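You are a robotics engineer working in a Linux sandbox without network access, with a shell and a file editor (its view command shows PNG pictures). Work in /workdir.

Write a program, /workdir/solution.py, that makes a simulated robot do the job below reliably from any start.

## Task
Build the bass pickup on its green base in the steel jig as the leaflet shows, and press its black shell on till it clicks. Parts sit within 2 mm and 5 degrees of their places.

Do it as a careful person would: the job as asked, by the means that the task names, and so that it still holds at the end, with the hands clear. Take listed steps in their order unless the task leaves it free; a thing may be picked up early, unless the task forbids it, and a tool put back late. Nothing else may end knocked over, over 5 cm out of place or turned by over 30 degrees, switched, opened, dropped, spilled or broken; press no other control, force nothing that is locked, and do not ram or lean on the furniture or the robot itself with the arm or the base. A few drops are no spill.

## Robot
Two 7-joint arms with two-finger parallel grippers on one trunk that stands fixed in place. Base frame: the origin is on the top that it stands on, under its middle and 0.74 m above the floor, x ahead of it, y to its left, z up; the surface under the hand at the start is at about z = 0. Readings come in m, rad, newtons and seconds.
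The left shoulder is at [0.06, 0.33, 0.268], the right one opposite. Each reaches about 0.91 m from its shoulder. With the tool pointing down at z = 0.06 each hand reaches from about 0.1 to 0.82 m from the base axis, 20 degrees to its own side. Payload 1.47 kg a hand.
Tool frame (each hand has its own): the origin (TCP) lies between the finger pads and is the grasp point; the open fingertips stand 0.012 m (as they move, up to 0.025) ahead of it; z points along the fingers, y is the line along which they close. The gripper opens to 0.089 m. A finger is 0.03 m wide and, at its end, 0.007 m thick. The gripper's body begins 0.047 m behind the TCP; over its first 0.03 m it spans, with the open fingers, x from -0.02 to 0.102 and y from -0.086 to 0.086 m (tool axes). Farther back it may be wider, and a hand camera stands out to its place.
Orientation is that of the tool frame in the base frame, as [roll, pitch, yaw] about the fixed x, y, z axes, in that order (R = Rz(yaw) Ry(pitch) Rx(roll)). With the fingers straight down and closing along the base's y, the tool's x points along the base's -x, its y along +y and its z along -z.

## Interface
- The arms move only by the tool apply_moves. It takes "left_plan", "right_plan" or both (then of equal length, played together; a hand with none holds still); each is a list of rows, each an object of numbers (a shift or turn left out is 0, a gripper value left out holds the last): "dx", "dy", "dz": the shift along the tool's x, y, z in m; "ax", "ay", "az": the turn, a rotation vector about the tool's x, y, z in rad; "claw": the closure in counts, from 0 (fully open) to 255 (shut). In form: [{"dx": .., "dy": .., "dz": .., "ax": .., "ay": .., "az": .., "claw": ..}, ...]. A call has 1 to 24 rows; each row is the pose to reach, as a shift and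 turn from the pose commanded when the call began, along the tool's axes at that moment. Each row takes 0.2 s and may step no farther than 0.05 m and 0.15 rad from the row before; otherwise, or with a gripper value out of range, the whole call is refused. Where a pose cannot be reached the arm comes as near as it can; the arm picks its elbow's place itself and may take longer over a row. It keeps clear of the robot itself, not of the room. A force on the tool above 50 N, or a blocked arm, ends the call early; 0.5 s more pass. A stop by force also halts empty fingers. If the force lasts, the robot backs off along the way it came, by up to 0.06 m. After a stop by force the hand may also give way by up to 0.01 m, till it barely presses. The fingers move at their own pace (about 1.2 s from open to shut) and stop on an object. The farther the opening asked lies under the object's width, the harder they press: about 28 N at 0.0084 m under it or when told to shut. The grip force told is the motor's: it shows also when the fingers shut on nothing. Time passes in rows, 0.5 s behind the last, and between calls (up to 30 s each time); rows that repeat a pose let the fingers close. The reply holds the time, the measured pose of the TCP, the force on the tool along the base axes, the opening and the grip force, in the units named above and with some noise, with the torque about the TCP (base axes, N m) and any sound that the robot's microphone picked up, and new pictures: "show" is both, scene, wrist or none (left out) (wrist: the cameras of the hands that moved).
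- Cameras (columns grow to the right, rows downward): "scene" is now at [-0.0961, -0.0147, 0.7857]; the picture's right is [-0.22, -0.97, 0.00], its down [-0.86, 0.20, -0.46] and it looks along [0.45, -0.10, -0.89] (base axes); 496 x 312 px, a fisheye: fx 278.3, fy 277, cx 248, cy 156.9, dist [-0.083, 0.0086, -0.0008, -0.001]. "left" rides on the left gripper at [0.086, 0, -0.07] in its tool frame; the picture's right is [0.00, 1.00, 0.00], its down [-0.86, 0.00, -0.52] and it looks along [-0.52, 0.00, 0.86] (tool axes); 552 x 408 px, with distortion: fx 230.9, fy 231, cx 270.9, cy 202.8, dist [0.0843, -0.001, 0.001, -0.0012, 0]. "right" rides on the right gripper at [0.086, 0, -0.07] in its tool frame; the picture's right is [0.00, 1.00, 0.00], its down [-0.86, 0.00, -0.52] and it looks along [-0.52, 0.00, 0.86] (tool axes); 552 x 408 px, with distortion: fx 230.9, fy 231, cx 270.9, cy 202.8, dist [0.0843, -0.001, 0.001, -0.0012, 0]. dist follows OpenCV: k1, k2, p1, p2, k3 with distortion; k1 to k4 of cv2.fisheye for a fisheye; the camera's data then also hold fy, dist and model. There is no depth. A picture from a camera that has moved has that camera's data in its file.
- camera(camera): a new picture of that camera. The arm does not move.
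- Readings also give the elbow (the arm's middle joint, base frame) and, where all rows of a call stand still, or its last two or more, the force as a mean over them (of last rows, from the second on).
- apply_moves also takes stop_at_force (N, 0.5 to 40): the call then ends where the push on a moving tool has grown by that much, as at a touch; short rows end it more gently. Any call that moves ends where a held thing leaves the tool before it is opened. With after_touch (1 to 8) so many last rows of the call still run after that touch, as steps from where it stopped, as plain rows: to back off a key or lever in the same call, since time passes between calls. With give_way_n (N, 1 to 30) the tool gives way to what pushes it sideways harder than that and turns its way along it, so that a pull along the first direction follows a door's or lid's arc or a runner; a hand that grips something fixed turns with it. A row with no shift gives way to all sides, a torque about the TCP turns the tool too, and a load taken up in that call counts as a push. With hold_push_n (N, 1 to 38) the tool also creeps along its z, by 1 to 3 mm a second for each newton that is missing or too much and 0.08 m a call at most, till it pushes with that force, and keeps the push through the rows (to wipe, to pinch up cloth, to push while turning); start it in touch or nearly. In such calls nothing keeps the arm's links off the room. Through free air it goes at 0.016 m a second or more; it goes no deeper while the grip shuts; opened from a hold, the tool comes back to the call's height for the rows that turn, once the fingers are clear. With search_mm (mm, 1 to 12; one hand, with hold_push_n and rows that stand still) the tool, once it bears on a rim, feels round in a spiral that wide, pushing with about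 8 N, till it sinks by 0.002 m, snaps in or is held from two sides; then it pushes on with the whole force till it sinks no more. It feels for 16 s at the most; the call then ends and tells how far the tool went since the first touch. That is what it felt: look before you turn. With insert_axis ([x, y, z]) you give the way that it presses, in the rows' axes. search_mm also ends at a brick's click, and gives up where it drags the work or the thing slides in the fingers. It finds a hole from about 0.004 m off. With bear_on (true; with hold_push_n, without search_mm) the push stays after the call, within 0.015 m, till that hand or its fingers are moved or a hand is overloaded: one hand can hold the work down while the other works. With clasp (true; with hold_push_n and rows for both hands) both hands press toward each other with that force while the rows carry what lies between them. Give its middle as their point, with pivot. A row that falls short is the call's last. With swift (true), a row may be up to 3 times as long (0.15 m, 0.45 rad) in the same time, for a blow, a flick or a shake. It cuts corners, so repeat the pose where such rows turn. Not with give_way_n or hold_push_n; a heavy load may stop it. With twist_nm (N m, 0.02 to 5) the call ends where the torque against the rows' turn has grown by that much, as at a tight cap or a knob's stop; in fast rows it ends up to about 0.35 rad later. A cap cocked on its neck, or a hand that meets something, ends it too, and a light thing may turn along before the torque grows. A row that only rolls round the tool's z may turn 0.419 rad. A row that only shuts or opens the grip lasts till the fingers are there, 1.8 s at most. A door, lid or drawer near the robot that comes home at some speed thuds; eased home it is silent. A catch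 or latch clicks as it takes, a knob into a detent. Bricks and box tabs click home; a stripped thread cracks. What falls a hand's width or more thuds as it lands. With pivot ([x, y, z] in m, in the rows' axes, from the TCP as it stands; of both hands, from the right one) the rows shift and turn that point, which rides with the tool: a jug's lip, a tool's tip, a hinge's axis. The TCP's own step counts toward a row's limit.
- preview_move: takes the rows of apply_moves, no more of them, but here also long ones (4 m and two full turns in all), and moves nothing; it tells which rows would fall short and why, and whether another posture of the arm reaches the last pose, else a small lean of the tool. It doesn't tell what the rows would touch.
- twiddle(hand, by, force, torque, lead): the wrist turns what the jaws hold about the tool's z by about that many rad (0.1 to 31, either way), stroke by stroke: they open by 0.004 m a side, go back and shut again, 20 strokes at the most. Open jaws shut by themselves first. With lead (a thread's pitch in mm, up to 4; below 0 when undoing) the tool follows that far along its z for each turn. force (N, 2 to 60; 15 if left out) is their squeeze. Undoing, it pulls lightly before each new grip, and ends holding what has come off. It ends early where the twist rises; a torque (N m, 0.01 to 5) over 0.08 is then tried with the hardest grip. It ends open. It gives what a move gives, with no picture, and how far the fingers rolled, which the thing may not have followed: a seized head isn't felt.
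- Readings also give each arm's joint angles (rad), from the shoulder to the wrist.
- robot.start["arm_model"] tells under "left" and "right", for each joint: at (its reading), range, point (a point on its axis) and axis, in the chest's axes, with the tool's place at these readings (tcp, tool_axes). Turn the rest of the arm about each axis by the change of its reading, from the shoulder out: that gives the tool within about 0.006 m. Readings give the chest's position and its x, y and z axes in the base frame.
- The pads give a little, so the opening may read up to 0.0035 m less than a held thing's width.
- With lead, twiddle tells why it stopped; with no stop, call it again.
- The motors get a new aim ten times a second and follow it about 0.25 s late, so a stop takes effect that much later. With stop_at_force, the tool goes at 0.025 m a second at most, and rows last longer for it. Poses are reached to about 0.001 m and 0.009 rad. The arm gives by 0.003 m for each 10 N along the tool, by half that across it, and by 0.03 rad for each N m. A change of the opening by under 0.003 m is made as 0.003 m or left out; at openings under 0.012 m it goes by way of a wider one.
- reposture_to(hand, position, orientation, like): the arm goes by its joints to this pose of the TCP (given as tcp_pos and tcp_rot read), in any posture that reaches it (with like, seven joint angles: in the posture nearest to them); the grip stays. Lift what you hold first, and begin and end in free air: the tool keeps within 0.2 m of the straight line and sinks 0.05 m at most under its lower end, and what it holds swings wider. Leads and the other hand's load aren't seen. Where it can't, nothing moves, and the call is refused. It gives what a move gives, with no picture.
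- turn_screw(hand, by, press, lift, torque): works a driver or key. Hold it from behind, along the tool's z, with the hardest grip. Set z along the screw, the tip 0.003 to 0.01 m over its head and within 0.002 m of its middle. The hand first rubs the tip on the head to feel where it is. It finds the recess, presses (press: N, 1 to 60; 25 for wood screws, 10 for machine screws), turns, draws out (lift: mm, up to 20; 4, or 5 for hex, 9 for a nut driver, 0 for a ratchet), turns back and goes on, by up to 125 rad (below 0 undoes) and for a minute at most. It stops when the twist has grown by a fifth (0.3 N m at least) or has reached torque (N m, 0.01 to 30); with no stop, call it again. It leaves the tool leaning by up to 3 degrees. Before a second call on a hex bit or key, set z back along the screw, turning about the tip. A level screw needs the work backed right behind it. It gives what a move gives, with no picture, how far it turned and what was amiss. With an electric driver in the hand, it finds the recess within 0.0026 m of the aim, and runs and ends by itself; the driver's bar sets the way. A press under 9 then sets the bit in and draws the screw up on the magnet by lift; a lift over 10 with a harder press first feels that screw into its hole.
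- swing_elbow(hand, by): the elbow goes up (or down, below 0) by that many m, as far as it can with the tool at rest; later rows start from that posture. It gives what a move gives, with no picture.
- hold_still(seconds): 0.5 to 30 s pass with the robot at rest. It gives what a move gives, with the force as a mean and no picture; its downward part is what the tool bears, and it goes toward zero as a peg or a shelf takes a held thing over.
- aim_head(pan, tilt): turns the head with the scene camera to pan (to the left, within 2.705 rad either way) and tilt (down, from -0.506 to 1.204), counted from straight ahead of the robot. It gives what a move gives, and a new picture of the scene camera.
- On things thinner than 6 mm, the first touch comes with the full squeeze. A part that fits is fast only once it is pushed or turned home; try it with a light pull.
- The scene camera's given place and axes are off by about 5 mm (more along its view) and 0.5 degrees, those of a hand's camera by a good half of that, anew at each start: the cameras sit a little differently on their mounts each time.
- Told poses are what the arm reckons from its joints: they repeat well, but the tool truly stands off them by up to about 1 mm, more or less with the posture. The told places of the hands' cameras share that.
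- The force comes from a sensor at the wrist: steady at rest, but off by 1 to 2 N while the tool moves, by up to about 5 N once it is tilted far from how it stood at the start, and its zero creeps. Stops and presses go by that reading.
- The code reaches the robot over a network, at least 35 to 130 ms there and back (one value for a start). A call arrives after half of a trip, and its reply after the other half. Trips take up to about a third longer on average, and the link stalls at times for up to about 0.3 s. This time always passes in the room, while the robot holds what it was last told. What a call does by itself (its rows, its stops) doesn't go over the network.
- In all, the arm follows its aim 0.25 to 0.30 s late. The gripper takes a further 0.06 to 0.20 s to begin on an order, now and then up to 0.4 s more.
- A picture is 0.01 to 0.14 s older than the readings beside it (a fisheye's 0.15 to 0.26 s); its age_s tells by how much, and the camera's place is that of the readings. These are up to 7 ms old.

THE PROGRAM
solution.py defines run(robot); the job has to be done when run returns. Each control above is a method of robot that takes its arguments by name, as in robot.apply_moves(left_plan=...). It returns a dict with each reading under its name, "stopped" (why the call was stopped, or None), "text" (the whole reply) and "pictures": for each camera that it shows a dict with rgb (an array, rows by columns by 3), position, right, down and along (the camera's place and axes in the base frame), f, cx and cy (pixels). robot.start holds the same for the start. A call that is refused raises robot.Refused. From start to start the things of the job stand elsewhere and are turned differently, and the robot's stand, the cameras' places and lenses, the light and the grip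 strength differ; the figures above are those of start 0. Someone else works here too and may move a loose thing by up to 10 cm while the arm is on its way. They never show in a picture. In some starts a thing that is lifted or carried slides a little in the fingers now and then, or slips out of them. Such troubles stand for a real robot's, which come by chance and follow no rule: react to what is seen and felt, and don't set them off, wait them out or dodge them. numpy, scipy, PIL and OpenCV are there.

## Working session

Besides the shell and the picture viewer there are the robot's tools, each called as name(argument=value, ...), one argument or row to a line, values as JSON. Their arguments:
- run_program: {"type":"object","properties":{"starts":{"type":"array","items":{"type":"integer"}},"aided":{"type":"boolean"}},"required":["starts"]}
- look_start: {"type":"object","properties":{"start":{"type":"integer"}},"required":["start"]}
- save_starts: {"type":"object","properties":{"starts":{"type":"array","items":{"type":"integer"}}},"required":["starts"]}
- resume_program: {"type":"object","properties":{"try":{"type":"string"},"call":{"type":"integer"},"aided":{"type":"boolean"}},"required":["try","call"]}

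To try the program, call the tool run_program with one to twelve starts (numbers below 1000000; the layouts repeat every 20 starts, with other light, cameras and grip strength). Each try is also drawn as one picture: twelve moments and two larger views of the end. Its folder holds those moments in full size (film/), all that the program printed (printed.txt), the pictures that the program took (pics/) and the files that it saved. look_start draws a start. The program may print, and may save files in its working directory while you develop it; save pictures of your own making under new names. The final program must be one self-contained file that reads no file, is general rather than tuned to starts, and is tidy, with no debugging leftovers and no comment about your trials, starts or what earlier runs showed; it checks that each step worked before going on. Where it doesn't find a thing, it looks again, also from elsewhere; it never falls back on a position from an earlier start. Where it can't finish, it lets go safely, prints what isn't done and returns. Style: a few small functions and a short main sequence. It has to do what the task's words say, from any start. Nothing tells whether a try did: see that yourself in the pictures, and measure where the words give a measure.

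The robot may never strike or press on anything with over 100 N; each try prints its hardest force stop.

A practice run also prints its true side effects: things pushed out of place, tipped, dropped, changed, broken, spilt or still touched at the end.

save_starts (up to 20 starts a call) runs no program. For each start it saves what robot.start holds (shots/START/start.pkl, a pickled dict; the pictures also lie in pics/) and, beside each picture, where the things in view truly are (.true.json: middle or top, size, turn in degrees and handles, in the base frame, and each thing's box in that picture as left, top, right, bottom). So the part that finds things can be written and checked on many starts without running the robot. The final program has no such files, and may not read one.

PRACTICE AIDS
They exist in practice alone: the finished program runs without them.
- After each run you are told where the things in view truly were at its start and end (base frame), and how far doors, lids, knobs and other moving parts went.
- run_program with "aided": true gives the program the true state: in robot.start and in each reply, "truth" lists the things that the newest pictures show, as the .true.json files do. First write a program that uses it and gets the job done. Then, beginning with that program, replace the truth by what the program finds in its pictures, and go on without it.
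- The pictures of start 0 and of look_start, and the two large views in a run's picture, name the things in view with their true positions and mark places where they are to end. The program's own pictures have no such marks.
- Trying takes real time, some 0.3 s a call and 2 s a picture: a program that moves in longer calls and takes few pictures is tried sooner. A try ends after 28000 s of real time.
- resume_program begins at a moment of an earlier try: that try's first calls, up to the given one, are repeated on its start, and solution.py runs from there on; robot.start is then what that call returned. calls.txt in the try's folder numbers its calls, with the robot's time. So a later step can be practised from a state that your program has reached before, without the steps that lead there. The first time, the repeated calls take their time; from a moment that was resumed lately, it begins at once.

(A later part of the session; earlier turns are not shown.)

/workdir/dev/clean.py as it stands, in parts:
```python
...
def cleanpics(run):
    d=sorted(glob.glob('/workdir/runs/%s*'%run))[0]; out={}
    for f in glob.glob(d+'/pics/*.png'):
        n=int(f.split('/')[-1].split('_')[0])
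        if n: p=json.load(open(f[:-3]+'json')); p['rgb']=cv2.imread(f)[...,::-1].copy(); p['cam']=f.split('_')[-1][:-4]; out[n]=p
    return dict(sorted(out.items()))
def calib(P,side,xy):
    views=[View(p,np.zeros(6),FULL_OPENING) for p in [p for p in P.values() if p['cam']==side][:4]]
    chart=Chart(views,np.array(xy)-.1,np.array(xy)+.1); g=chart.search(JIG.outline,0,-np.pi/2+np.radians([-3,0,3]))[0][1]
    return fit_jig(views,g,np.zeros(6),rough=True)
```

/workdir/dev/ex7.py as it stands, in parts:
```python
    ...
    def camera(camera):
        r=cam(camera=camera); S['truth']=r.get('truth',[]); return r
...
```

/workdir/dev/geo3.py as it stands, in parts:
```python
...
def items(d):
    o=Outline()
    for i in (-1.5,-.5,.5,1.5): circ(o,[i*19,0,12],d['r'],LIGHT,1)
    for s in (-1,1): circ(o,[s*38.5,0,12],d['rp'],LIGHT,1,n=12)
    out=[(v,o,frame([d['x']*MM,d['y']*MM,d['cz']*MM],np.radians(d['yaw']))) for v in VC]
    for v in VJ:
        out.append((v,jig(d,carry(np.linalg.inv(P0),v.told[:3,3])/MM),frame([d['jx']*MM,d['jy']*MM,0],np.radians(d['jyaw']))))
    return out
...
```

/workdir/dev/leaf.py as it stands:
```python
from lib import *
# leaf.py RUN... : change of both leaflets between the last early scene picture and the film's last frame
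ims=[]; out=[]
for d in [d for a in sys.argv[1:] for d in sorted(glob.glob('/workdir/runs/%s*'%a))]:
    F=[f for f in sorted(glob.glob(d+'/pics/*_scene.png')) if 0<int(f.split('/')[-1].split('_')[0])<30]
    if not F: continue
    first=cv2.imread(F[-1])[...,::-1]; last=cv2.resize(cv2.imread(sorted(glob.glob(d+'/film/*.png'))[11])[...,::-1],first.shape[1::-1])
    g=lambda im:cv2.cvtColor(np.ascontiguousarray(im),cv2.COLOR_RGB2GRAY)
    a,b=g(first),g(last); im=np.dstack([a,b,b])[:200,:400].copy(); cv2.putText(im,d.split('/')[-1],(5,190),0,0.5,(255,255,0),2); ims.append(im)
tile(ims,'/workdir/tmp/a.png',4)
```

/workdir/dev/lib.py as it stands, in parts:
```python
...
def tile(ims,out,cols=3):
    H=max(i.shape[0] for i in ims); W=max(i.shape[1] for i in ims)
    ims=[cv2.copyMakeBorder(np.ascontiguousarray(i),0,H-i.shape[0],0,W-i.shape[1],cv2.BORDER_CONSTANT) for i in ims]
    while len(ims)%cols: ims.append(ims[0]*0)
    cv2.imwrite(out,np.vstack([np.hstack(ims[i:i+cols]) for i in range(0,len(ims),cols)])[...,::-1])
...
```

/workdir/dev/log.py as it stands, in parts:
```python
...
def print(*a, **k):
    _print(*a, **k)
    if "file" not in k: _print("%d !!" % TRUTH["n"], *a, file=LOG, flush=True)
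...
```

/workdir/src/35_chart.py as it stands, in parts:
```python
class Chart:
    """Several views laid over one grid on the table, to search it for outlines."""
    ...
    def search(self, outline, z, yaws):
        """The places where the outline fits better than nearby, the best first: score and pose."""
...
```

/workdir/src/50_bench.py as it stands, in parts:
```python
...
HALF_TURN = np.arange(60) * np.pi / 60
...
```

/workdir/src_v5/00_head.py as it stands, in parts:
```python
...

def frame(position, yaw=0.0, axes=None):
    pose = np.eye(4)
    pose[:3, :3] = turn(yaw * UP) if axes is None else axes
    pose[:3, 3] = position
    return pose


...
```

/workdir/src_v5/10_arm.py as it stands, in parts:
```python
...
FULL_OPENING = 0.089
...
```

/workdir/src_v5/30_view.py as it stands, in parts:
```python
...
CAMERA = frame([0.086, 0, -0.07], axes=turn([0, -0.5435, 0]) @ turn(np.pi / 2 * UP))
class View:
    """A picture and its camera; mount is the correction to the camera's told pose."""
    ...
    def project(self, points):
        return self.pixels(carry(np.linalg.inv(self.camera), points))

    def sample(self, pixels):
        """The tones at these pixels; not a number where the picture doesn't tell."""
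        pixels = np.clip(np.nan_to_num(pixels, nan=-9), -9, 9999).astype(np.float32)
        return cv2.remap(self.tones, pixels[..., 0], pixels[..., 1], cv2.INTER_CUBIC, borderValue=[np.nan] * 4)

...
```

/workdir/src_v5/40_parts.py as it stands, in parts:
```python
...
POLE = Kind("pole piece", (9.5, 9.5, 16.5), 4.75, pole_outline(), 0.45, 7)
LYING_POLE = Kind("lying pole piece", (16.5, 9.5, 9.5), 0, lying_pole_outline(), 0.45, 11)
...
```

run_program(
  starts=[112,113,114,115,116,117,118,119,120,121,122,123],
  aided=false,
)

```text
start 112: the program ran to its end; ended at 1358 s after 841 calls; force stops 0; side effects: none; picture: runs/040_start112/film.png
truly, at the start (base frame, m): ferrite bar middle [0.198, 0.291, 0.018], turned -111.0 degrees; keeper bar middle [0.25, 0.271, 0.018], turned -111.0 degrees; keeper bar middle [0.301, 0.252, 0.018], turned -111.0 degrees; pickup coil middle [0.206, -0.126, 0.006], turned -122.0 degrees; pickup coil middle [0.157, -0.276, 0.006], turned 8.0 degrees; pole piece middle [0.317, 0.155, 0.008], turned -2.0 degrees; pole piece middle [0.354, 0.019, 0.008], turned 168.0 degrees; pole piece middle [0.291, 0.154, 0.008], turned -79.0 degrees; pole piece middle [0.309, -0.294, 0.008], turned 124.0 degrees; pole piece middle [0.282, -0.122, 0.008], turned -135.0 degrees; pole piece middle [0.341, -0.234, 0.008], turned -155.0 degrees; pickup shell middle [0.45, 0.006, 0.011], turned 152.0 degrees; pole stand middle [0.416, -0.16, 0.006], turned -90.0 degrees; pickup base middle [0.291, 0.04, 0.023], turned -90.0 degrees; leaflet middle [0.628, -0.05, 0.133], turned -89.0 degrees; ribbed board middle [0.25, 0.271, 0.007], turned -111.0 degrees
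truly, at the end (base frame, m): pickup coil middle [0.28, 0.041, 0.028], turned -90.0 degrees; pickup coil middle [0.304, 0.041, 0.028], turned -90.0 degrees; pole piece middle [0.304, 0.032, 0.03], turned 87.0 degrees; pole piece middle [0.28, 0.031, 0.03], turned 18.0 degrees; pole piece middle [0.28, 0.05, 0.03], turned -138.0 degrees; pole piece middle [0.304, 0.05, 0.03], turned -150.0 degrees; pickup shell middle [0.291, 0.041, 0.026], turned -90.0 degrees; scrap tray middle [0.366, 0.46, 0.014], turned -90.0 degrees; pole stand middle [0.416, -0.16, 0.006], turned -90.0 degrees; rusty plate middle [0.366, 0.85, 0.019], turned 0.0 degrees; plate rest middle [0.366, 0.85, 0.009], turned -90.0 degrees; ribbed board middle [0.25, 0.271, 0.007], turned -111.0 degrees
the coil is not in the fingers
the coil is no longer under the hand
the coil is not in the fingers
the pole piece is not in the fingers
the fingers missed the lying pole piece
the pole piece is no longer at [0.353 0.018 0.   ]
the shell has shifted in the fingers

start 113: the program ran to its end; ended at 1136 s after 696 calls; force stops 0; side effects: none; picture: runs/040_start113/film.png
truly, at the start (base frame, m): ferrite bar middle [0.169, 0.236, 0.018], turned -106.0 degrees; keeper bar middle [0.222, 0.221, 0.018], turned -106.0 degrees; keeper bar middle [0.275, 0.206, 0.018], turned -106.0 degrees; pickup coil middle [0.109, -0.01, 0.006], turned -5.0 degrees; pickup coil middle [0.325, -0.092, 0.006], turned -170.0 degrees; pole piece middle [0.293, -0.265, 0.008], turned 113.0 degrees; pole piece middle [0.343, 0.033, 0.008], turned 138.0 degrees; pole piece middle [0.359, 0.178, 0.008], turned 68.0 degrees; pole piece middle [0.27, -0.151, 0.008], turned 93.0 degrees;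 pickup shell middle [0.399, 0.037, 0.011], turned -99.0 degrees; leaflet middle [0.564, -0.013, 0.133], turned -85.0 degrees; pole stand middle [0.366, -0.21, 0.006], turned -90.0 degrees; ribbed board middle [0.222, 0.221, 0.007], turned -106.0 degrees; pickup base middle [0.241, -0.01, 0.023], turned -90.0 degrees; scrap tray middle [0.316, 0.41, 0.014], turned -90.0 degrees
truly, at the end (base frame, m): pickup coil middle [0.23, -0.01, 0.028], turned 90.0 degrees; pickup coil middle [0.253, -0.01, 0.028], turned -90.0 degrees; pole piece middle [0.23, -0.001, 0.03], turned 75.0 degrees; pole piece middle [0.23, -0.039, 0.03], turned 104.0 degrees; pole piece middle [0.23, -0.02, 0.03], turned 46.0 degrees; pole piece middle [0.253, -0.038, 0.03], turned 43.0 degrees; pole piece middle [0.253, -0.019, 0.03], turned -14.0 degrees; pole piece middle [0.23, 0.018, 0.03], turned -133.0 degrees; pickup shell middle [0.241, -0.01, 0.026], turned -89.0 degrees; scrap tray middle [0.316, 0.41, 0.014], turned -90.0 degrees; pole stand middle [0.366, -0.21, 0.006], turned -90.0 degrees; leaflet middle [0.59, 0.61, 0.133], turned -90.0 degrees
the ferrite bar is not in the fingers
the pole piece is not in the fingers

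start 114: the program ran to its end; ended at 860 s after 519 calls; force stops 0; side effects: none; picture: runs/040_start114/film.png
truly, at the start (base frame, m): ferrite bar middle [0.327, 0.225, 0.018], turned -68.0 degrees; keeper bar middle [0.378, 0.246, 0.018], turned -68.0 degrees; keeper bar middle [0.429, 0.266, 0.018], turned -68.0 degrees; pickup coil middle [0.163, 0.082, 0.006], turned 1.0 degrees; pickup coil middle [0.181, 0.152, 0.006], turned -152.0 degrees; pole piece middle [0.231, -0.072, 0.008], turned 49.0 degrees; pole piece middle [0.359, -0.089, 0.008], turned -7.0 degrees; pole piece middle [0.265, -0.107, 0.008], turned 15.0 degrees; pole piece middle [0.257, -0.165, 0.008], turned -47.0 degrees; pole piece middle [0.446, 0.044, 0.008], turned -71.0 degrees; pole piece middle [0.398, 0.149, 0.008], turned -89.0 degrees; pole piece middle [0.39, -0.024, 0.008], turned -104.0 degrees; pole piece middle [0.292, -0.246, 0.008], turned 163.0 degrees; pickup shell middle [0.169, -0.056, 0.011], turned 70.0 degrees; pole stand middle [0.416, -0.16, 0.006], turned -90.0 degrees; ribbed board middle [0.378, 0.246, 0.007], turned -68.0 degrees
truly, at the end (base frame, m): keeper bar middle [0.304, 0.04, 0.018], turned 90.0 degrees; keeper bar middle [0.28, 0.04, 0.018], turned 90.0 degrees; pickup coil middle [0.28, 0.04, 0.028], turned 90.0 degrees; pickup coil middle [0.303, 0.04, 0.028], turned 90.0 degrees; pole piece middle [0.304, 0.069, 0.03], turned 134.0 degrees; pole piece middle [0.303, 0.031, 0.03], turned 75.0 degrees; pole piece middle [0.28, 0.011, 0.03], turned 45.0 degrees; pole piece middle [0.304, 0.012, 0.03], turned 44.0 degrees; pickup shell middle [0.291, 0.04, 0.026], turned 90.0 degrees; scrap tray middle [0.366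, 0.46, 0.014], turned -90.0 degrees; pole stand middle [0.416, -0.16, 0.006], turned -90.0 degrees; rusty plate middle [0.366, 0.85, 0.019], turned 0.0 degrees
the shell is no longer at [ 0.17  -0.056  0.   ]

start 115: the program ran to its end; ended at 1068 s after 653 calls; force stops 0; side effects: none; picture: runs/040_start115/film.png
truly, at the start (base frame, m): ferrite bar middle [0.231, 0.186, 0.018], turned -95.0 degrees; keeper bar middle [0.285, 0.181, 0.018], turned -95.0 degrees; keeper bar middle [0.34, 0.175, 0.018], turned -95.0 degrees; pickup coil middle [0.211, -0.182, 0.006], turned 87.0 degrees; pickup coil middle [0.394, -0.361, 0.006], turned 163.0 degrees; pole piece middle [0.37, 0.019, 0.008], turned -133.0 degrees; pole piece middle [0.324, -0.099, 0.008], turned -56.0 degrees; pole piece middle [0.422, 0.06, 0.008], turned 180.0 degrees; pole piece middle [0.321, -0.318, 0.008], turned -167.0 degrees; pole piece middle [0.379, -0.069, 0.008], turned 115.0 degrees; pole piece middle [0.333, -0.019, 0.008], turned -47.0 degrees; pole piece middle [0.41, -0.071, 0.008], turned 26.0 degrees; pickup shell middle [0.116, -0.009, 0.011], turned -96.0 degrees; pole stand middle [0.366, -0.21, 0.006], turned -90.0 degrees; leaflet middle [0.561, 0.026, 0.133], turned -96.0 degrees; ribbed board middle [0.285, 0.181, 0.007], turned -95.0 degrees
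truly, at the end (base frame, m): keeper bar middle [0.253, -0.009, 0.018], turned 90.0 degrees; keeper bar middle [0.228, -0.009, 0.018], turned 90.0 degrees; pickup coil middle [0.253, -0.009, 0.028], turned 90.0 degrees; pickup coil middle [0.229, -0.01, 0.028], turned -90.0 degrees; pole piece middle [0.229, 0.0, 0.03], turned 38.0 degrees; pole piece middle [0.253, -0.019, 0.03], turned -89.0 degrees; pole piece middle [0.253, 0.0, 0.03], turned 44.0 degrees; pole piece middle [0.253, 0.019, 0.03], turned 46.0 degrees; pole piece middle [0.229, -0.019, 0.03], turned -69.0 degrees; pickup shell middle [0.241, -0.01, 0.026], turned 90.0 degrees; rusty plate middle [0.316, 0.8, 0.019], turned 0.0 degrees; scrap tray middle [0.316, 0.41, 0.014], turned -90.0 degrees; pole stand middle [0.366, -0.21, 0.006], turned -90.0 degrees; leaflet middle [0.59, 0.61, 0.133], turned -90.0 degrees
the keeper bar is not in the fingers
the keeper bar is not in the fingers
the shell is not in the fingers
the shell does not go in

start 116: the program ran to its end; ended at 1226 s after 648 calls; force stops 0; side effects: none; picture: runs/040_start116/film.png
truly, at the start (base frame, m): ferrite bar middle [0.213, 0.258, 0.018], turned -72.0 degrees; keeper bar middle [0.265, 0.275, 0.018], turned -72.0 degrees; keeper bar middle [0.317, 0.292, 0.018], turned -72.0 degrees; pickup coil middle [0.165, -0.049, 0.006], turned 124.0 degrees; pickup coil middle [0.275, -0.132, 0.006], turned -73.0 degrees; pole piece middle [0.476, -0.072, 0.008], turned 180.0 degrees; pole piece middle [0.398, 0.014, 0.008], turned 155.0 degrees; pole piece middle [0.306, 0.149, 0.008], turned 167.0 degrees; pole piece middle [0.268, 0.15, 0.008], turned 104.0 degrees; pickup shell middle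 [0.459, 0.0, 0.011], turned 76.0 degrees; pole stand middle [0.416, -0.16, 0.006], turned -90.0 degrees; leaflet middle [0.619, -0.029, 0.133], turned -87.0 degrees; pickup base middle [0.291, 0.04, 0.023], turned -90.0 degrees; ribbed board middle [0.265, 0.275, 0.007], turned -72.0 degrees; scrap tray middle [0.366, 0.46, 0.014], turned -90.0 degrees
truly, at the end (base frame, m): pickup coil middle [0.279, 0.039, 0.028], turned -90.0 degrees; pickup coil middle [0.303, 0.04, 0.028], turned -90.0 degrees; pole piece middle [0.23, -0.182, 0.008], turned -74.0 degrees; pickup shell middle [0.459, 0.0, 0.011], turned 76.0 degrees; scrap tray middle [0.366, 0.46, 0.014], turned -90.0 degrees; pole stand middle [0.416, -0.16, 0.006], turned -90.0 degrees; rusty plate middle [0.366, 0.85, 0.019], turned 0.0 degrees; ribbed board middle [0.265, 0.275, 0.007], turned -72.0 degrees
the pole piece is no longer at [0.268 0.15  0.   ]
the pole piece is no longer at [ 0.23  -0.182  0.   ]
the pole piece is no longer at [ 0.229 -0.183  0.   ]
the pole piece is no longer at [ 0.23  -0.182  0.   ]
the pole piece is no longer at [ 0.229 -0.182  0.   ]
the pole piece is no longer at [ 0.229 -0.182  0.   ]
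the pole piece is no longer at [ 0.229 -0.183  0.   ]
no pole piece was found within reach; not done: pole piece, shell, pressing the shell home

start 117: the program ran to its end; ended at 980 s after 574 calls; force stops 0; side effects: none; picture: runs/040_start117/film.png
truly, at the start (base frame, m): ferrite bar middle [0.227, 0.26, 0.018], turned -106.0 degrees; keeper bar middle [0.28, 0.245, 0.018], turned -106.0 degrees; keeper bar middle [0.333, 0.23, 0.018], turned -106.0 degrees; pickup coil middle [0.516, -0.213, 0.006], turned 4.0 degrees; pickup coil middle [0.139, -0.206, 0.006], turned -163.0 degrees; pole piece middle [0.386, 0.127, 0.008], turned 168.0 degrees; pole piece middle [0.292, -0.09, 0.008], turned 18.0 degrees; pole piece middle [0.325, -0.189, 0.008], turned 13.0 degrees; pole piece middle [0.423, 0.077, 0.008], turned 116.0 degrees; pickup shell middle [0.477, -0.298, 0.011], turned 159.0 degrees; pole stand middle [0.416, -0.16, 0.006], turned -90.0 degrees; leaflet middle [0.574, 0.036, 0.133], turned -90.0 degrees; pickup base middle [0.291, 0.04, 0.023], turned -90.0 degrees; ribbed board middle [0.28, 0.245, 0.007], turned -106.0 degrees
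truly, at the end (base frame, m): ferrite bar middle [0.292, 0.041, 0.018], turned -90.0 degrees; keeper bar middle [0.28, 0.041, 0.018], turned -90.0 degrees; keeper bar middle [0.304, 0.041, 0.018], turned 90.0 degrees; pickup coil middle [0.28, 0.041, 0.028], turned 90.0 degrees; pole piece middle [0.28, 0.012, 0.03], turned 156.0 degrees; pole piece middle [0.28, 0.05, 0.03], turned -32.0 degrees; pole piece middle [0.28, 0.069, 0.03], turned -35.0 degrees; pole piece middle [0.303, 0.031, 0.03], turned 44.0 degrees; pickup shell middle [0.291, 0.04, 0.026], turned 90.0 degrees; dome knob middle [0.366, 0.608, 0.053], turned -90.0 degrees; knurled nut middle [0.366, 0.608, 0.039], turned -90.0 degrees; chrome plate middle [0.366, 0.66, 0.035], turned -90.0 degrees; scrap tray middle [0.366, 0.46, 0.014], turned -90.0 degrees; pole stand middle [0.416, -0.16, 0.006], turned -90.0 degrees; rusty plate middle [0.366, 0.85, 0.019], turned 0.0 degrees; plate rest middle [0.366, 0.85, 0.009], turned -90.0 degrees
the right hand has no free way to [0.303 0.069 0.084]

start 118: the program ran to its end; ended at 910 s after 552 calls; force stops 0; side effects: none; picture: runs/040_start118/film.png
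truly, at the start (base frame, m): ferrite bar middle [0.296, 0.235, 0.018], turned -121.0 degrees; keeper bar middle [0.343, 0.206, 0.018], turned -121.0 degrees; keeper bar middle [0.39, 0.178, 0.018], turned -121.0 degrees; pickup coil middle [0.367, -0.34, 0.006], turned 138.0 degrees; pickup coil middle [0.341, -0.202, 0.006], turned -106.0 degrees; pole piece middle [0.286, -0.206, 0.008], turned 90.0 degrees; pole piece middle [0.496, -0.209, 0.008], turned -1.0 degrees; pole piece middle [0.272, -0.15, 0.008], turned -141.0 degrees; pole piece middle [0.416, -0.057, 0.008], turned 140.0 degrees; pole piece middle [0.49, -0.182, 0.008], turned -88.0 degrees; pole piece middle [0.412, -0.086, 0.008], turned -20.0 degrees; pickup shell middle [0.421, 0.018, 0.011], turned 28.0 degrees; pickup base middle [0.291, -0.01, 0.023], turned -90.0 degrees; leaflet middle [0.618, 0.025, 0.133], turned -92.0 degrees; ribbed board middle [0.343, 0.206, 0.007], turned -121.0 degrees; pole stand middle [0.416, -0.21, 0.006], turned -90.0 degrees
truly, at the end (base frame, m): pickup coil middle [0.279, -0.01, 0.028], turned 90.0 degrees; pickup coil middle [0.303, -0.01, 0.028], turned -90.0 degrees; pole piece middle [0.279, 0.019, 0.03], turned -135.0 degrees; pole piece middle [0.279, 0.0, 0.03], turned -149.0 degrees; pole piece middle [0.279, -0.038, 0.03], turned 141.0 degrees; pole piece middle [0.303, -0.019, 0.03], turned -177.0 degrees; pole piece middle [0.303, 0.0, 0.03], turned -177.0 degrees; pickup shell middle [0.291, -0.01, 0.026], turned -90.0 degrees; rusty plate middle [0.366, 0.8, 0.019], turned 0.0 degrees; pole stand middle [0.416, -0.21, 0.006], turned -90.0 degrees; scrap tray middle [0.366, 0.41, 0.014], turned -90.0 degrees; plate rest middle [0.366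, 0.8, 0.009], turned -90.0 degrees
the pole piece is not in the fingers

start 119: the program ran to its end; ended at 911 s after 552 calls; force stops 0; side effects: none; picture: runs/040_start119/film.png
truly, at the start (base frame, m): ferrite bar middle [0.096, 0.157, 0.018], turned -86.0 degrees; keeper bar middle [0.151, 0.161, 0.018], turned -86.0 degrees; keeper bar middle [0.205, 0.164, 0.018], turned -86.0 degrees; pickup coil middle [0.205, -0.288, 0.006], turned -161.0 degrees; pickup coil middle [0.093, 0.048, 0.006], turned -61.0 degrees; pole piece middle [0.381, -0.146, 0.008], turned 33.0 degrees; pole piece middle [0.386, -0.335, 0.008], turned -126.0 degrees; pole piece middle [0.326, -0.109, 0.008], turned -37.0 degrees; pole piece middle [0.271, -0.092, 0.008], turned 29.0 degrees; pole piece middle [0.378, -0.039, 0.008], turned -1.0 degrees; pickup shell middle [0.33, 0.124, 0.011], turned 29.0 degrees; leaflet middle [0.53, -0.042, 0.133], turned -90.0 degrees; pole stand middle [0.316, -0.21, 0.006], turned -90.0 degrees; pickup base middle [0.191, -0.01, 0.023], turned -90.0 degrees
truly, at the end (base frame, m): ferrite bar middle [0.191, -0.009, 0.018], turned -90.0 degrees; keeper bar middle [0.179, -0.009, 0.018], turned 90.0 degrees; keeper bar middle [0.204, -0.009, 0.018], turned 90.0 degrees; pickup coil middle [0.203, -0.009, 0.028], turned -89.0 degrees; pole piece middle [0.204, -0.038, 0.03], turned -45.0 degrees; pole piece middle [0.18, -0.038, 0.03], turned 15.0 degrees; pole piece middle [0.203, -0.019, 0.03], turned 119.0 degrees; pole piece middle [0.18, -0.019, 0.03], turned -76.0 degrees; pickup shell middle [0.191, -0.01, 0.026], turned -89.0 degrees; scrap tray middle [0.266, 0.41, 0.014], turned -90.0 degrees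; leaflet middle [0.54, 0.61, 0.133], turned -90.0 degrees; pole stand middle [0.316, -0.21, 0.006], turned -90.0 degrees; leaflet middle [0.53, -0.042, 0.133], turned -90.0 degrees
the pole piece is no longer under the hand

start 120: the program ran to its end; ended at 1026 s after 611 calls; force stops 0; side effects: none; picture: runs/040_start120/film.png
truly, at the start (base frame, m): ferrite bar middle [0.239, 0.249, 0.018], turned -79.0 degrees; keeper bar middle [0.293, 0.259, 0.018], turned -79.0 degrees; keeper bar middle [0.347, 0.269, 0.018], turned -79.0 degrees; pickup coil middle [0.263, -0.085, 0.006], turned 97.0 degrees; pickup coil middle [0.223, -0.245, 0.006], turned 47.0 degrees; pole piece middle [0.361, -0.078, 0.008], turned -6.0 degrees; pole piece middle [0.358, -0.017, 0.008], turned 5.0 degrees; pole piece middle [0.305, 0.14, 0.008], turned 64.0 degrees; pole piece middle [0.387, -0.016, 0.008], turned 164.0 degrees; pole piece middle [0.202, -0.085, 0.008], turned 21.0 degrees; pole piece middle [0.343, -0.327, 0.008], turned 2.0 degrees; pickup shell middle [0.374, 0.057, 0.011], turned 108.0 degrees; pole stand middle [0.366, -0.16, 0.006], turned -90.0 degrees; leaflet middle [0.571, -0.02, 0.133], turned -93.0 degrees; ribbed board middle [0.293, 0.259, 0.007], turned -79.0 degrees; pickup base middle [0.241, 0.04, 0.023], turned -90.0 degrees
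truly, at the end (base frame, m): ferrite bar middle [0.242, 0.041, 0.018], turned 90.0 degrees; keeper bar middle [0.254, 0.041, 0.018], turned -90.0 degrees; keeper bar middle [0.23, 0.041, 0.018], turned 90.0 degrees; pickup coil middle [0.229, 0.04, 0.028], turned 90.0 degrees; pickup coil middle [0.254, 0.041, 0.028], turned 90.0 degrees; pole piece middle [0.254, 0.05, 0.03], turned -75.0 degrees; pole piece middle [0.229, 0.069, 0.03], turned -9.0 degrees; pole piece middle [0.23, 0.031, 0.03], turned 116.0 degrees; pole piece middle [0.254, 0.031, 0.03], turned -113.0 degrees; pole piece middle [0.254, 0.069, 0.03], turned -46.0 degrees; pole piece middle [0.23, 0.05, 0.03], turned -32.0 degrees; pickup shell middle [0.241, 0.041, 0.026], turned 90.0 degrees; scrap tray middle [0.316, 0.46, 0.014], turned -90.0 degrees; rusty plate middle [0.316, 0.85, 0.019], turned 0.0 degrees; pole stand middle [0.366, -0.16, 0.006], turned -90.0 degrees; leaflet middle [0.589, 0.66, 0.133], turned -90.0 degrees
the pole piece is not in the fingers

start 121: the program ran to its end; ended at 1039 s after 604 calls; force stops 0; side effects: none; picture: runs/040_start121/film.png
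truly, at the start (base frame, m): ferrite bar middle [0.303, 0.235, 0.018], turned -81.0 degrees; keeper bar middle [0.358, 0.244, 0.018], turned -81.0 degrees; keeper bar middle [0.412, 0.253, 0.018], turned -81.0 degrees; pickup coil middle [0.229, -0.044, 0.006], turned 31.0 degrees; pickup coil middle [0.396, 0.043, 0.006], turned -161.0 degrees; pole piece middle [0.485, 0.234, 0.008], turned -81.0 degrees; pole piece middle [0.498, -0.161, 0.008], turned 75.0 degrees; pole piece middle [0.377, 0.163, 0.008], turned 97.0 degrees; pole piece middle [0.481, 0.044, 0.008], turned 130.0 degrees; pole piece middle [0.342, -0.019, 0.008], turned 160.0 degrees; pole piece middle [0.398, 0.108, 0.008], turned 168.0 degrees; pickup shell middle [0.106, 0.156, 0.011], turned 102.0 degrees; leaflet middle [0.624, 0.127, 0.133], turned -90.0 degrees; pole stand middle [0.416, -0.11, 0.006], turned -90.0 degrees; ribbed board middle [0.358, 0.244, 0.007], turned -81.0 degrees; pickup base middle [0.291, 0.09, 0.023], turned -90.0 degrees
truly, at the end (base frame, m): pickup coil middle [0.303, 0.09, 0.028], turned 90.0 degrees; pickup coil middle [0.279, 0.09, 0.028], turned -90.0 degrees; pole piece middle [0.303, 0.062, 0.03], turned 17.0 degrees; pole piece middle [0.302, 0.1, 0.03], turned 80.0 degrees; pole piece middle [0.279, 0.062, 0.03], turned -43.0 degrees; pole piece middle [0.302, 0.119, 0.03], turned 135.0 degrees; pole piece middle [0.28, 0.081, 0.03], turned 46.0 degrees; pole piece middle [0.302, 0.081, 0.03], turned -106.0 degrees; pickup shell middle [0.291, 0.09, 0.026], turned 90.0 degrees; scrap tray middle [0.366, 0.51, 0.014], turned -90.0 degrees; pole stand middle [0.416, -0.11, 0.006], turned -90.0 degrees; rusty plate middle [0.366, 0.9, 0.019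], turned 0.0 degrees

start 122: the program ran to its end; ended at 897 s after 544 calls; force stops 0; side effects: none; picture: runs/040_start122/film.png
truly, at the start (base frame, m): ferrite bar middle [0.301, 0.276, 0.018], turned -111.0 degrees; keeper bar middle [0.353, 0.257, 0.018], turned -111.0 degrees; keeper bar middle [0.404, 0.237, 0.018], turned -111.0 degrees; pickup coil middle [0.402, -0.282, 0.006], turned 146.0 degrees; pickup coil middle [0.305, -0.161, 0.006], turned 83.0 degrees; pole piece middle [0.372, -0.005, 0.008], turned -86.0 degrees; pole piece middle [0.371, 0.089, 0.008], turned 116.0 degrees; pole piece middle [0.541, -0.274, 0.008], turned -100.0 degrees; pole piece middle [0.435, 0.035, 0.008], turned 102.0 degrees; pole piece middle [0.442, 0.084, 0.008], turned -28.0 degrees; pole piece middle [0.32, -0.083, 0.008], turned 132.0 degrees; pickup shell middle [0.164, 0.071, 0.011], turned 38.0 degrees; leaflet middle [0.605, 0.015, 0.133], turned -92.0 degrees; pole stand middle [0.416, -0.16, 0.006], turned -90.0 degrees; pickup base middle [0.291, 0.04, 0.023], turned -90.0 degrees; ribbed board middle [0.353, 0.257, 0.007], turned -111.0 degrees
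truly, at the end (base frame, m): ferrite bar middle [0.291, 0.041, 0.018], turned -90.0 degrees; keeper bar middle [0.279, 0.041, 0.018], turned 90.0 degrees; keeper bar middle [0.303, 0.041, 0.018], turned 90.0 degrees; pole piece middle [0.303, 0.031, 0.03], turned -22.0 degrees; pole piece middle [0.279, 0.05, 0.03], turned 163.0 degrees; pole piece middle [0.303, 0.05, 0.03], turned -7.0 degrees; pole piece middle [0.303, 0.012, 0.03], turned -3.0 degrees; pole piece middle [0.279, 0.012, 0.03], turned -133.0 degrees; pickup shell middle [0.291, 0.041, 0.026], turned 90.0 degrees; scrap tray middle [0.366, 0.46, 0.014], turned -90.0 degrees; pole stand middle [0.416, -0.16, 0.006], turned -90.0 degrees; rusty plate middle [0.366, 0.85, 0.019], turned 0.0 degrees; plate rest middle [0.366, 0.85, 0.009], turned -90.0 degrees

start 123: the program ran to its end; ended at 1027 s after 583 calls; force stops 0; side effects: none; picture: runs/040_start123/film.png
truly, at the start (base frame, m): ferrite bar middle [0.195, 0.208, 0.018], turned -112.0 degrees; keeper bar middle [0.246, 0.188, 0.018], turned -112.0 degrees; keeper bar middle [0.298, 0.167, 0.018], turned -112.0 degrees; pickup coil middle [0.096, -0.152, 0.006], turned -82.0 degrees; pickup coil middle [0.342, 0.04, 0.006], turned -132.0 degrees; pole piece middle [0.269, -0.205, 0.008], turned 137.0 degrees; pole piece middle [0.34, -0.106, 0.008], turned 85.0 degrees; pole piece middle [0.334, -0.056, 0.008], turned -114.0 degrees; pole piece middle [0.252, -0.121, 0.008], turned -153.0 degrees; pole piece middle [0.528, -0.186, 0.008], turned -15.0 degrees; pole piece middle [0.434, -0.223, 0.008], turned -159.0 degrees; pole piece middle [0.435, -0.356, 0.008], turned 177.0 degrees; pole piece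 middle [0.531, -0.258, 0.008], turned -1.0 degrees; pickup shell middle [0.259, -0.294, 0.011], turned -108.0 degrees; leaflet middle [0.563, 0.057, 0.133], turned -95.0 degrees; pickup base middle [0.241, -0.01, 0.023], turned -90.0 degrees
truly, at the end (base frame, m): keeper bar middle [0.253, -0.009, 0.018], turned -90.0 degrees; keeper bar middle [0.229, -0.009, 0.018], turned 90.0 degrees; pickup coil middle [0.229, -0.009, 0.028], turned -90.0 degrees; pole piece middle [0.253, 0.001, 0.03], turned 170.0 degrees; pole piece middle [0.229, 0.0, 0.03], turned -18.0 degrees; pole piece middle [0.229, -0.038, 0.03], turned -65.0 degrees; pickup shell middle [0.241, -0.009, 0.026], turned -89.0 degrees; rusty plate middle [0.316, 0.8, 0.019], turned 0.0 degrees; scrap tray middle [0.316, 0.41, 0.014], turned -90.0 degrees; pole stand middle [0.366, -0.21, 0.006], turned -90.0 degrees; leaflet middle [0.589, 0.61, 0.133], turned -90.0 degrees
the pole piece is no longer under the hand
```

```bash
cd /workdir && cp solution.py tmp/solution_040.py && cat dev/clean.py dev/see2.py && ls runs/040_start116 && ls runs/040_start116/pics | wc -l && cd dev && python leaf.py 040
```

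```text
from lib import *
def cleanpics(run):
    d=sorted(glob.glob('/workdir/runs/%s*'%run))[0]; out={}
    for f in glob.glob(d+'/pics/*.png'):
        n=int(f.split('/')[-1].split('_')[0])
        if n: p=json.load(open(f[:-3]+'json')); p['rgb']=cv2.imread(f)[...,::-1].copy(); p['cam']=f.split('_')[-1][:-4]; out[n]=p
    return dict(sorted(out.items()))
def calib(P,side,xy):
    views=[View(p,np.zeros(6),FULL_OPENING) for p in [p for p in P.values() if p['cam']==side][:4]]
    chart=Chart(views,np.array(xy)-.1,np.array(xy)+.1); g=chart.search(JIG.outline,0,-np.pi/2+np.radians([-3,0,3]))[0][1]
    return fit_jig(views,g,np.zeros(6),rough=True)
from lib import *
# see2.py run cols scale box|- picture numbers (clean runs)
d=sorted(glob.glob('/workdir/runs/%s*'%sys.argv[1]))[0]; F={int(f.split('/')[-1].split('_')[0]):f for f in glob.glob(d+'/pics/*.png')}
box=None if sys.argv[4]=='-' else list(map(int,sys.argv[4].split(',')))
ims=[]
for n in sys.argv[5:]:
    k=min(F,key=lambda k:abs(k-int(n))); im=np.ascontiguousarray(pic(dict(rgb=cv2.imread(F[k])[...,::-1],cam=F[k].split('_')[-1][:-4]),float(sys.argv[3]),box=box)); cv2.putText(im,str(k),(5,18),0,0.6,(255,255,0),2); ims.append(im)
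tile(ims,'/workdir/tmp/a.png',int(sys.argv[2]))
calls.txt
film
film.png
pics
printed.txt
solution.py
340
```

View /workdir/tmp/a.png

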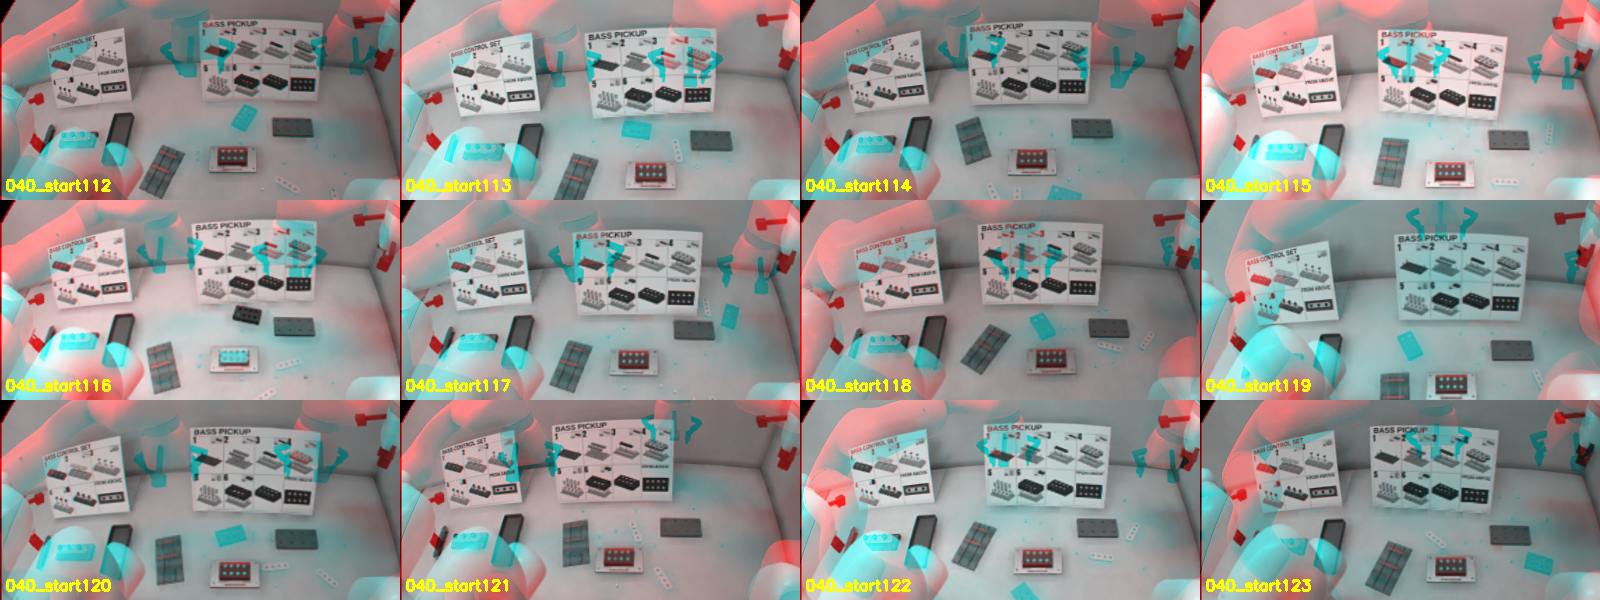

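```bash
cd /workdir/dev && cat lib.py | head -30; cat > t116.py <<'E'
from clean import *
P=cleanpics('040_start116')
met,jig,mount=calib(P,'right',(0.291,0.04)); print(met,jig[:3,3],mount)
spot=np.array([0.23,-0.182,0])
ims=[]
for n,p in P.items():
    if p['cam']!='right': continue
    v=View(p,mount,FULL_OPENING)
    u=v.project(spot+[0,0,.0165]); d=v.camera[:3,3]-spot
    if 20<u[0]<530 and 20<u[1]<390 and np.hypot(*d[:2])<0.14 and d[2]>0.12:
        ch=Chart([v],spot[:2]-.05,spot[:2]+.05)
        h=ch.search(POLE.outline,0,[0])[:1]; l=ch.search(LYING_POLE.outline,0,HALF_TURN)[:1]
        tone=v.sample(v.project([[spot+[0,0,.0165]]]))[0,0]-np.nanmedian(v.tones[::8,::8],(0,1))
        print(n,d.round(3),u.round(),[(round(float(s),2),q[:2,3].round(3)) for s,q in h+l],tone.round(2))
        x,y=u.astype(int); im=cv2.resize(p['rgb'][max(y-20,0):y+20,max(x-20,0):x+20,::-1],(200,200),interpolation=cv2.INTER_CUBIC); cv2.putText(im,str(n),(5,18),0,0.6,(255,255,0),2); ims.append(im[...,::-1])
tile(ims,'/workdir/tmp/a.png',7)
E
python t116.py
```

```text
import sys,glob,pickle,json
sys.path.insert(0,'/workdir/dev')
import cam
from cam import load
import numpy as np, cv2
np.set_printoptions(precision=3,suppress=True,linewidth=170)
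def note(*a,**k): pass
for f in sorted(glob.glob('/workdir/src/*.py')): exec(compile(open(f).read(),f,'exec'))
def overlay(view, outline, pose, S=4, pad=25, reach=1.5, gam=0.7):
    P=np.linalg.inv(view.camera)@pose
    pts,e,n,st=find_edges(view,outline,P,reach); at=view.pixels(carry(P,pts))
    if not len(at): return np.zeros((10,10,3),np.uint8)
    x0,y0=np.maximum(at.min(0)-pad,0).astype(int); x1,y1=np.minimum(at.max(0)+pad,view.rgb.shape[1::-1]).astype(int)
    im=cv2.resize((255*(view.rgb[y0:y1,x0:x1]/255.)**gam).astype(np.uint8),None,fx=S,fy=S,interpolation=cv2.INTER_CUBIC)
    for a,b,s in zip(at,e,st):
        cv2.circle(im,tuple(np.round(((a-[x0,y0])+.5)*S-.5).astype(int)),1,(255,0,0) if s>0.2 else (0,0,255),-1)
    return im[::-1,::-1].copy()
def tile(ims,out,cols=3):
    H=max(i.shape[0] for i in ims); W=max(i.shape[1] for i in ims)
    ims=[cv2.copyMakeBorder(np.ascontiguousarray(i),0,H-i.shape[0],0,W-i.shape[1],cv2.BORDER_CONSTANT) for i in ims]
    while len(ims)%cols: ims.append(ims[0]*0)
    cv2.imwrite(out,np.vstack([np.hstack(ims[i:i+cols]) for i in range(0,len(ims),cols)])[...,::-1])
def topv(view,pose,hx,hy,z,res,gam=0.7):
    X,Y=np.meshgrid(np.arange(-hx,hx,res),np.arange(hy,-hy,-res))
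    uv=view.project(carry(pose,np.stack([X,Y,0*X+z],-1)*MM)).astype(np.float32)
    return (255*(cv2.remap(view.rgb,uv[...,0],uv[...,1],cv2.INTER_CUBIC)/255.)**gam).astype(np.uint8)
def show(p): return np.r_[p[:3,3]*1000,np.degrees(Rotation.from_matrix(p[:3,:3]).as_euler('xyz'))].round(2)
def dataset(path):
    D=pickle.load(open(path,'rb'))
    D['views']=[View(p,D[h]['mount'],0.089) for h in ('left','right') for p in D[h]['survey']]
0.7196870625699744 [0.291 0.04  0.   ] [ 0.003  0.     0.007  0.    -0.    -0.01 ]
25 [-0.053 -0.087  0.213] [211. 255.] [(0.66, array([ 0.228, -0.182])), (0.33, array([ 0.233, -0.176]))] [ 0.49 -0.09 -0.13 -0.03]
232 [0.035 0.089 0.144] [175. 198.] [(0.68, array([ 0.23 , -0.182])), (0.37, array([ 0.227, -0.19 ]))] [-0.27 -0.09 -0.1  -0.16]
383 [-0.032 -0.103  0.213] [296. 274.] [(0.69, array([ 0.23 , -0.182])), (0.32, array([ 0.231, -0.176]))] [ 0.45 -0.09 -0.12 -0.03]
482 [ 0.009 -0.041  0.144] [267. 148.] [(0.64, array([ 0.23 , -0.182])), (0.32, array([ 0.225, -0.181]))] [-0.97 -0.07 -0.11 -0.3 ]
484 [-0.003 -0.017  0.193] [266. 179.] [(0.74, array([ 0.23 , -0.182])), (0.35, array([ 0.227, -0.181]))] [ 0.54 -0.1  -0.13 -0.03]
486 [ 0.007 -0.042  0.144] [264. 150.] [(0.62, array([ 0.23 , -0.182])), (0.33, array([ 0.23 , -0.176]))] [-0.99 -0.09 -0.12 -0.31]
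488 [-0.004 -0.018  0.193] [266. 181.] [(0.72, array([ 0.23 , -0.182])), (0.39, array([ 0.227, -0.182]))] [ 0.53 -0.1  -0.13 -0.03]
490 [0.04  0.089 0.145] [435. 147.] [(0.67, array([ 0.23 , -0.181])), (0.34, array([ 0.227, -0.19 ]))] [-0.2  -0.08 -0.1  -0.14]
495 [0.083 0.09  0.121] [432. 235.] [(0.82, array([ 0.23 , -0.182])), (0.4, array([ 0.222, -0.191]))] [-0.29 -0.08 -0.12 -0.17]
524 [ 0.008 -0.041  0.145] [266. 149.] [(0.59, array([ 0.23 , -0.182])), (0.3, array([ 0.23 , -0.176]))] [-1.   -0.08 -0.06 -0.25]
526 [-0.003 -0.018  0.194] [267. 181.] [(0.75, array([ 0.23 , -0.182])), (0.36, array([ 0.227, -0.184]))] [ 0.53 -0.1  -0.13 -0.03]
528 [ 0.007 -0.04   0.145] [265. 147.] [(0.58, array([ 0.23 , -0.182])), (0.32, array([ 0.23 , -0.176]))] [-1.03 -0.1  -0.09 -0.3 ]
530 [-0.004 -0.016  0.194] [265. 179.] [(0.71, array([ 0.228, -0.182])), (0.36, array([ 0.23 , -0.179]))] [ 0.52 -0.1  -0.14 -0.04]
533 [-0.056  0.126  0.193] [ 75. 132.] [(0.69, array([ 0.23 , -0.181])), (0.34, array([ 0.233, -0.19 ]))] [-0.1  -0.08 -0.09 -0.12]
571 [ 0.007 -0.041  0.144] [266. 148.] [(0.59, array([ 0.23 , -0.182])), (0.35, array([ 0.227, -0.182]))] [-1.04 -0.11 -0.13 -0.33]
573 [-0.003 -0.016  0.194] [267. 179.] [(0.73, array([ 0.228, -0.182])), (0.33, array([ 0.23 , -0.179]))] [ 0.53 -0.1  -0.13 -0.04]
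575 [ 0.006 -0.042  0.144] [263. 149.] [(0.61, array([ 0.23 , -0.182])), (0.31, array([ 0.23 , -0.176]))] [-1.05 -0.12 -0.12 -0.32]
577 [-0.004 -0.018  0.193] [266. 180.] [(0.67, array([ 0.23 , -0.182])), (0.31, array([ 0.227, -0.182]))] [ 0.51 -0.11 -0.1  -0.  ]
581 [ 0.119 -0.052  0.193] [456. 136.] [(0.73, array([ 0.23 , -0.182])), (0.36, array([ 0.221, -0.178]))] [-0.3  -0.09 -0.14 -0.2 ]
590 [-0.056  0.127  0.194] [ 76. 132.] [(0.66, array([ 0.23 , -0.181])), (0.34, array([ 0.233, -0.19 ]))] [-0.1  -0.06 -0.1  -0.13]
592 [-0.057 -0.035  0.194] [316. 231.] [(0.8, array([ 0.23 , -0.182])), (0.37, array([ 0.234, -0.179]))] [-0.01 -0.08 -0.14 -0.14]
663 [0.059 0.035 0.193] [348. 201.] [(0.81, array([ 0.23 , -0.182])), (0.37, array([ 0.224, -0.184]))] [ 0.   -0.09 -0.15 -0.15]
683 [ 0.032 -0.113  0.194] [398.  21.] [(0.77, array([ 0.23 , -0.182])), (0.33, array([ 0.228, -0.173]))] [ 0.38 -0.08 -0.14 -0.07]
```

View /workdir/tmp/a.png

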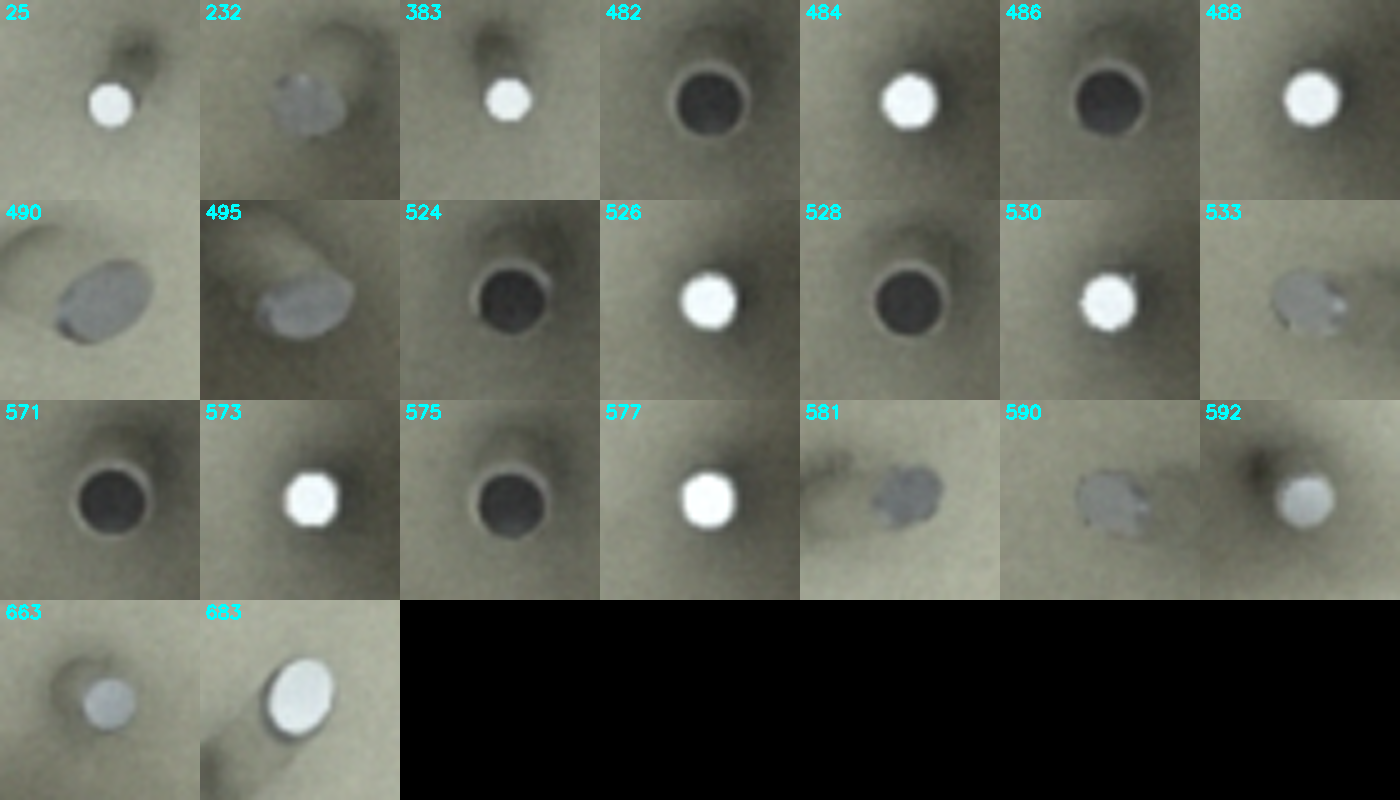

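```bash
cd /workdir && grep -n -A18 "^def close_in" src/*.py | cut -d- -f3- | head -30; for s in 119 123 117; do echo == $s; cat runs/040_start$s/printed.txt | head; done; head -12 runs/040_start119/calls.txt | cut -c1-200
```

```text
src/65_pick.py:1:def close_in(bench, kinds):
    """Go to a thing of these kinds and see it from above; gives the hand, the thing and the view."""
    for thing in bench.candidates(kinds):
        spot = thing.pose[:3, 3]
        for hand, grip in itertools.islice(ranked_grips(bench, bench.hands, thing), 1):
            bench.park(hand.other)
            views = (hand.peer(spot, 0.15, [heading(thing.pose) + grip.turned])
                     or hand.peer(spot, 0.15) or hand.peer(spot, 0.22, lean=0.35))
            for new in filter(thing.matches, bench.revise(views, spot, 0.06, [(thing.kind, spot[2])])):
                return hand, new, views
            print(f"the {thing.kind.name} is no longer at {spot.round(3)}")
            bench.forget(thing)
            bench.look_round(hand, spot, kinds)
    raise DeadEnd(f"no {kinds[0].name} was found within reach")


def hover(bench, hand, thing):
    """Bring the open fingers close over a thing; gives the grip that they are set for."""
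    for _, grip in itertools.islice(ranked_grips(bench, [hand], thing), 6):
== 119
the pole piece is no longer under the hand
== 123
the pole piece is no longer under the hand
== 117
the right hand has no free way to [0.303 0.069 0.084]
1 1.4 s aim_head
2 4.2 s reposture_to
3 6.0 s reposture_to
4 7.8 s reposture_to
5 9.6 s reposture_to
6 9.7 s camera
7 11.3 s reposture_to
8 13.0 s reposture_to
9 13.1 s camera
10 15.8 s reposture_to
11 15.8 s camera
12 16.8 s reposture_to
```

```bash
cd /workdir/dev && cat > t119.py <<'E'
from clean import *
ims=[]
for run,xy in (('040_start119',(0.191,-0.01)),('040_start123',(0.241,-0.01))):
    P=cleanpics(run); C={s:calib(P,s,xy)[2] for s in ('left','right')}
    keys=list(P)
    for i,n in enumerate(keys[:-1]):
        p=P[n]
        if p['cam']=='scene': continue
        T=View(p).told@np.linalg.inv(CAMERA); T2=View(P[keys[i+1]]).told@np.linalg.inv(CAMERA)
        if 0.03<T[2,3]<0.07 and np.hypot(*(T[:2,3]-xy))>0.05 and T2[2,3]>T[2,3]-0.01 and P[keys[i-1]]['position'][2]>0.13:
            print(run,n,T[:3,3],T2[:3,3])
            for k in (keys[i-1],n):
                q=P[k]; v=View(q,C[q['cam']]); u=v.project(np.r_[T[:2,3],.0165]).astype(int)
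                x,y=u; im=cv2.resize(np.ascontiguousarray(q['rgb'][max(y-80,0):y+80,max(x-80,0):x+80]),(400,400),interpolation=cv2.INTER_CUBIC); cv2.putText(im,run[-3:]+' '+str(k),(5,18),0,0.6,(255,255,0),2); ims.append(im)
tile(ims,'/workdir/tmp/a.png',4)
E
python t119.py
```

```text
040_start119 126 [0.205 0.164 0.043] [ 0.202 -0.01   0.078]
040_start119 161 [0.097 0.137 0.042] [ 0.19  -0.029  0.078]
040_start119 379 [ 0.385 -0.334  0.056] [ 0.19 -0.05  0.08]
040_start123 89 [0.297 0.169 0.041] [ 0.229 -0.009  0.078]
040_start123 127 [0.246 0.188 0.042] [ 0.252 -0.01   0.078]
040_start123 245 [ 0.092 -0.133  0.034] [ 0.18  -0.126  0.08 ]
040_start123 439 [ 0.527 -0.185  0.061] [ 0.241 -0.05   0.08 ]
```

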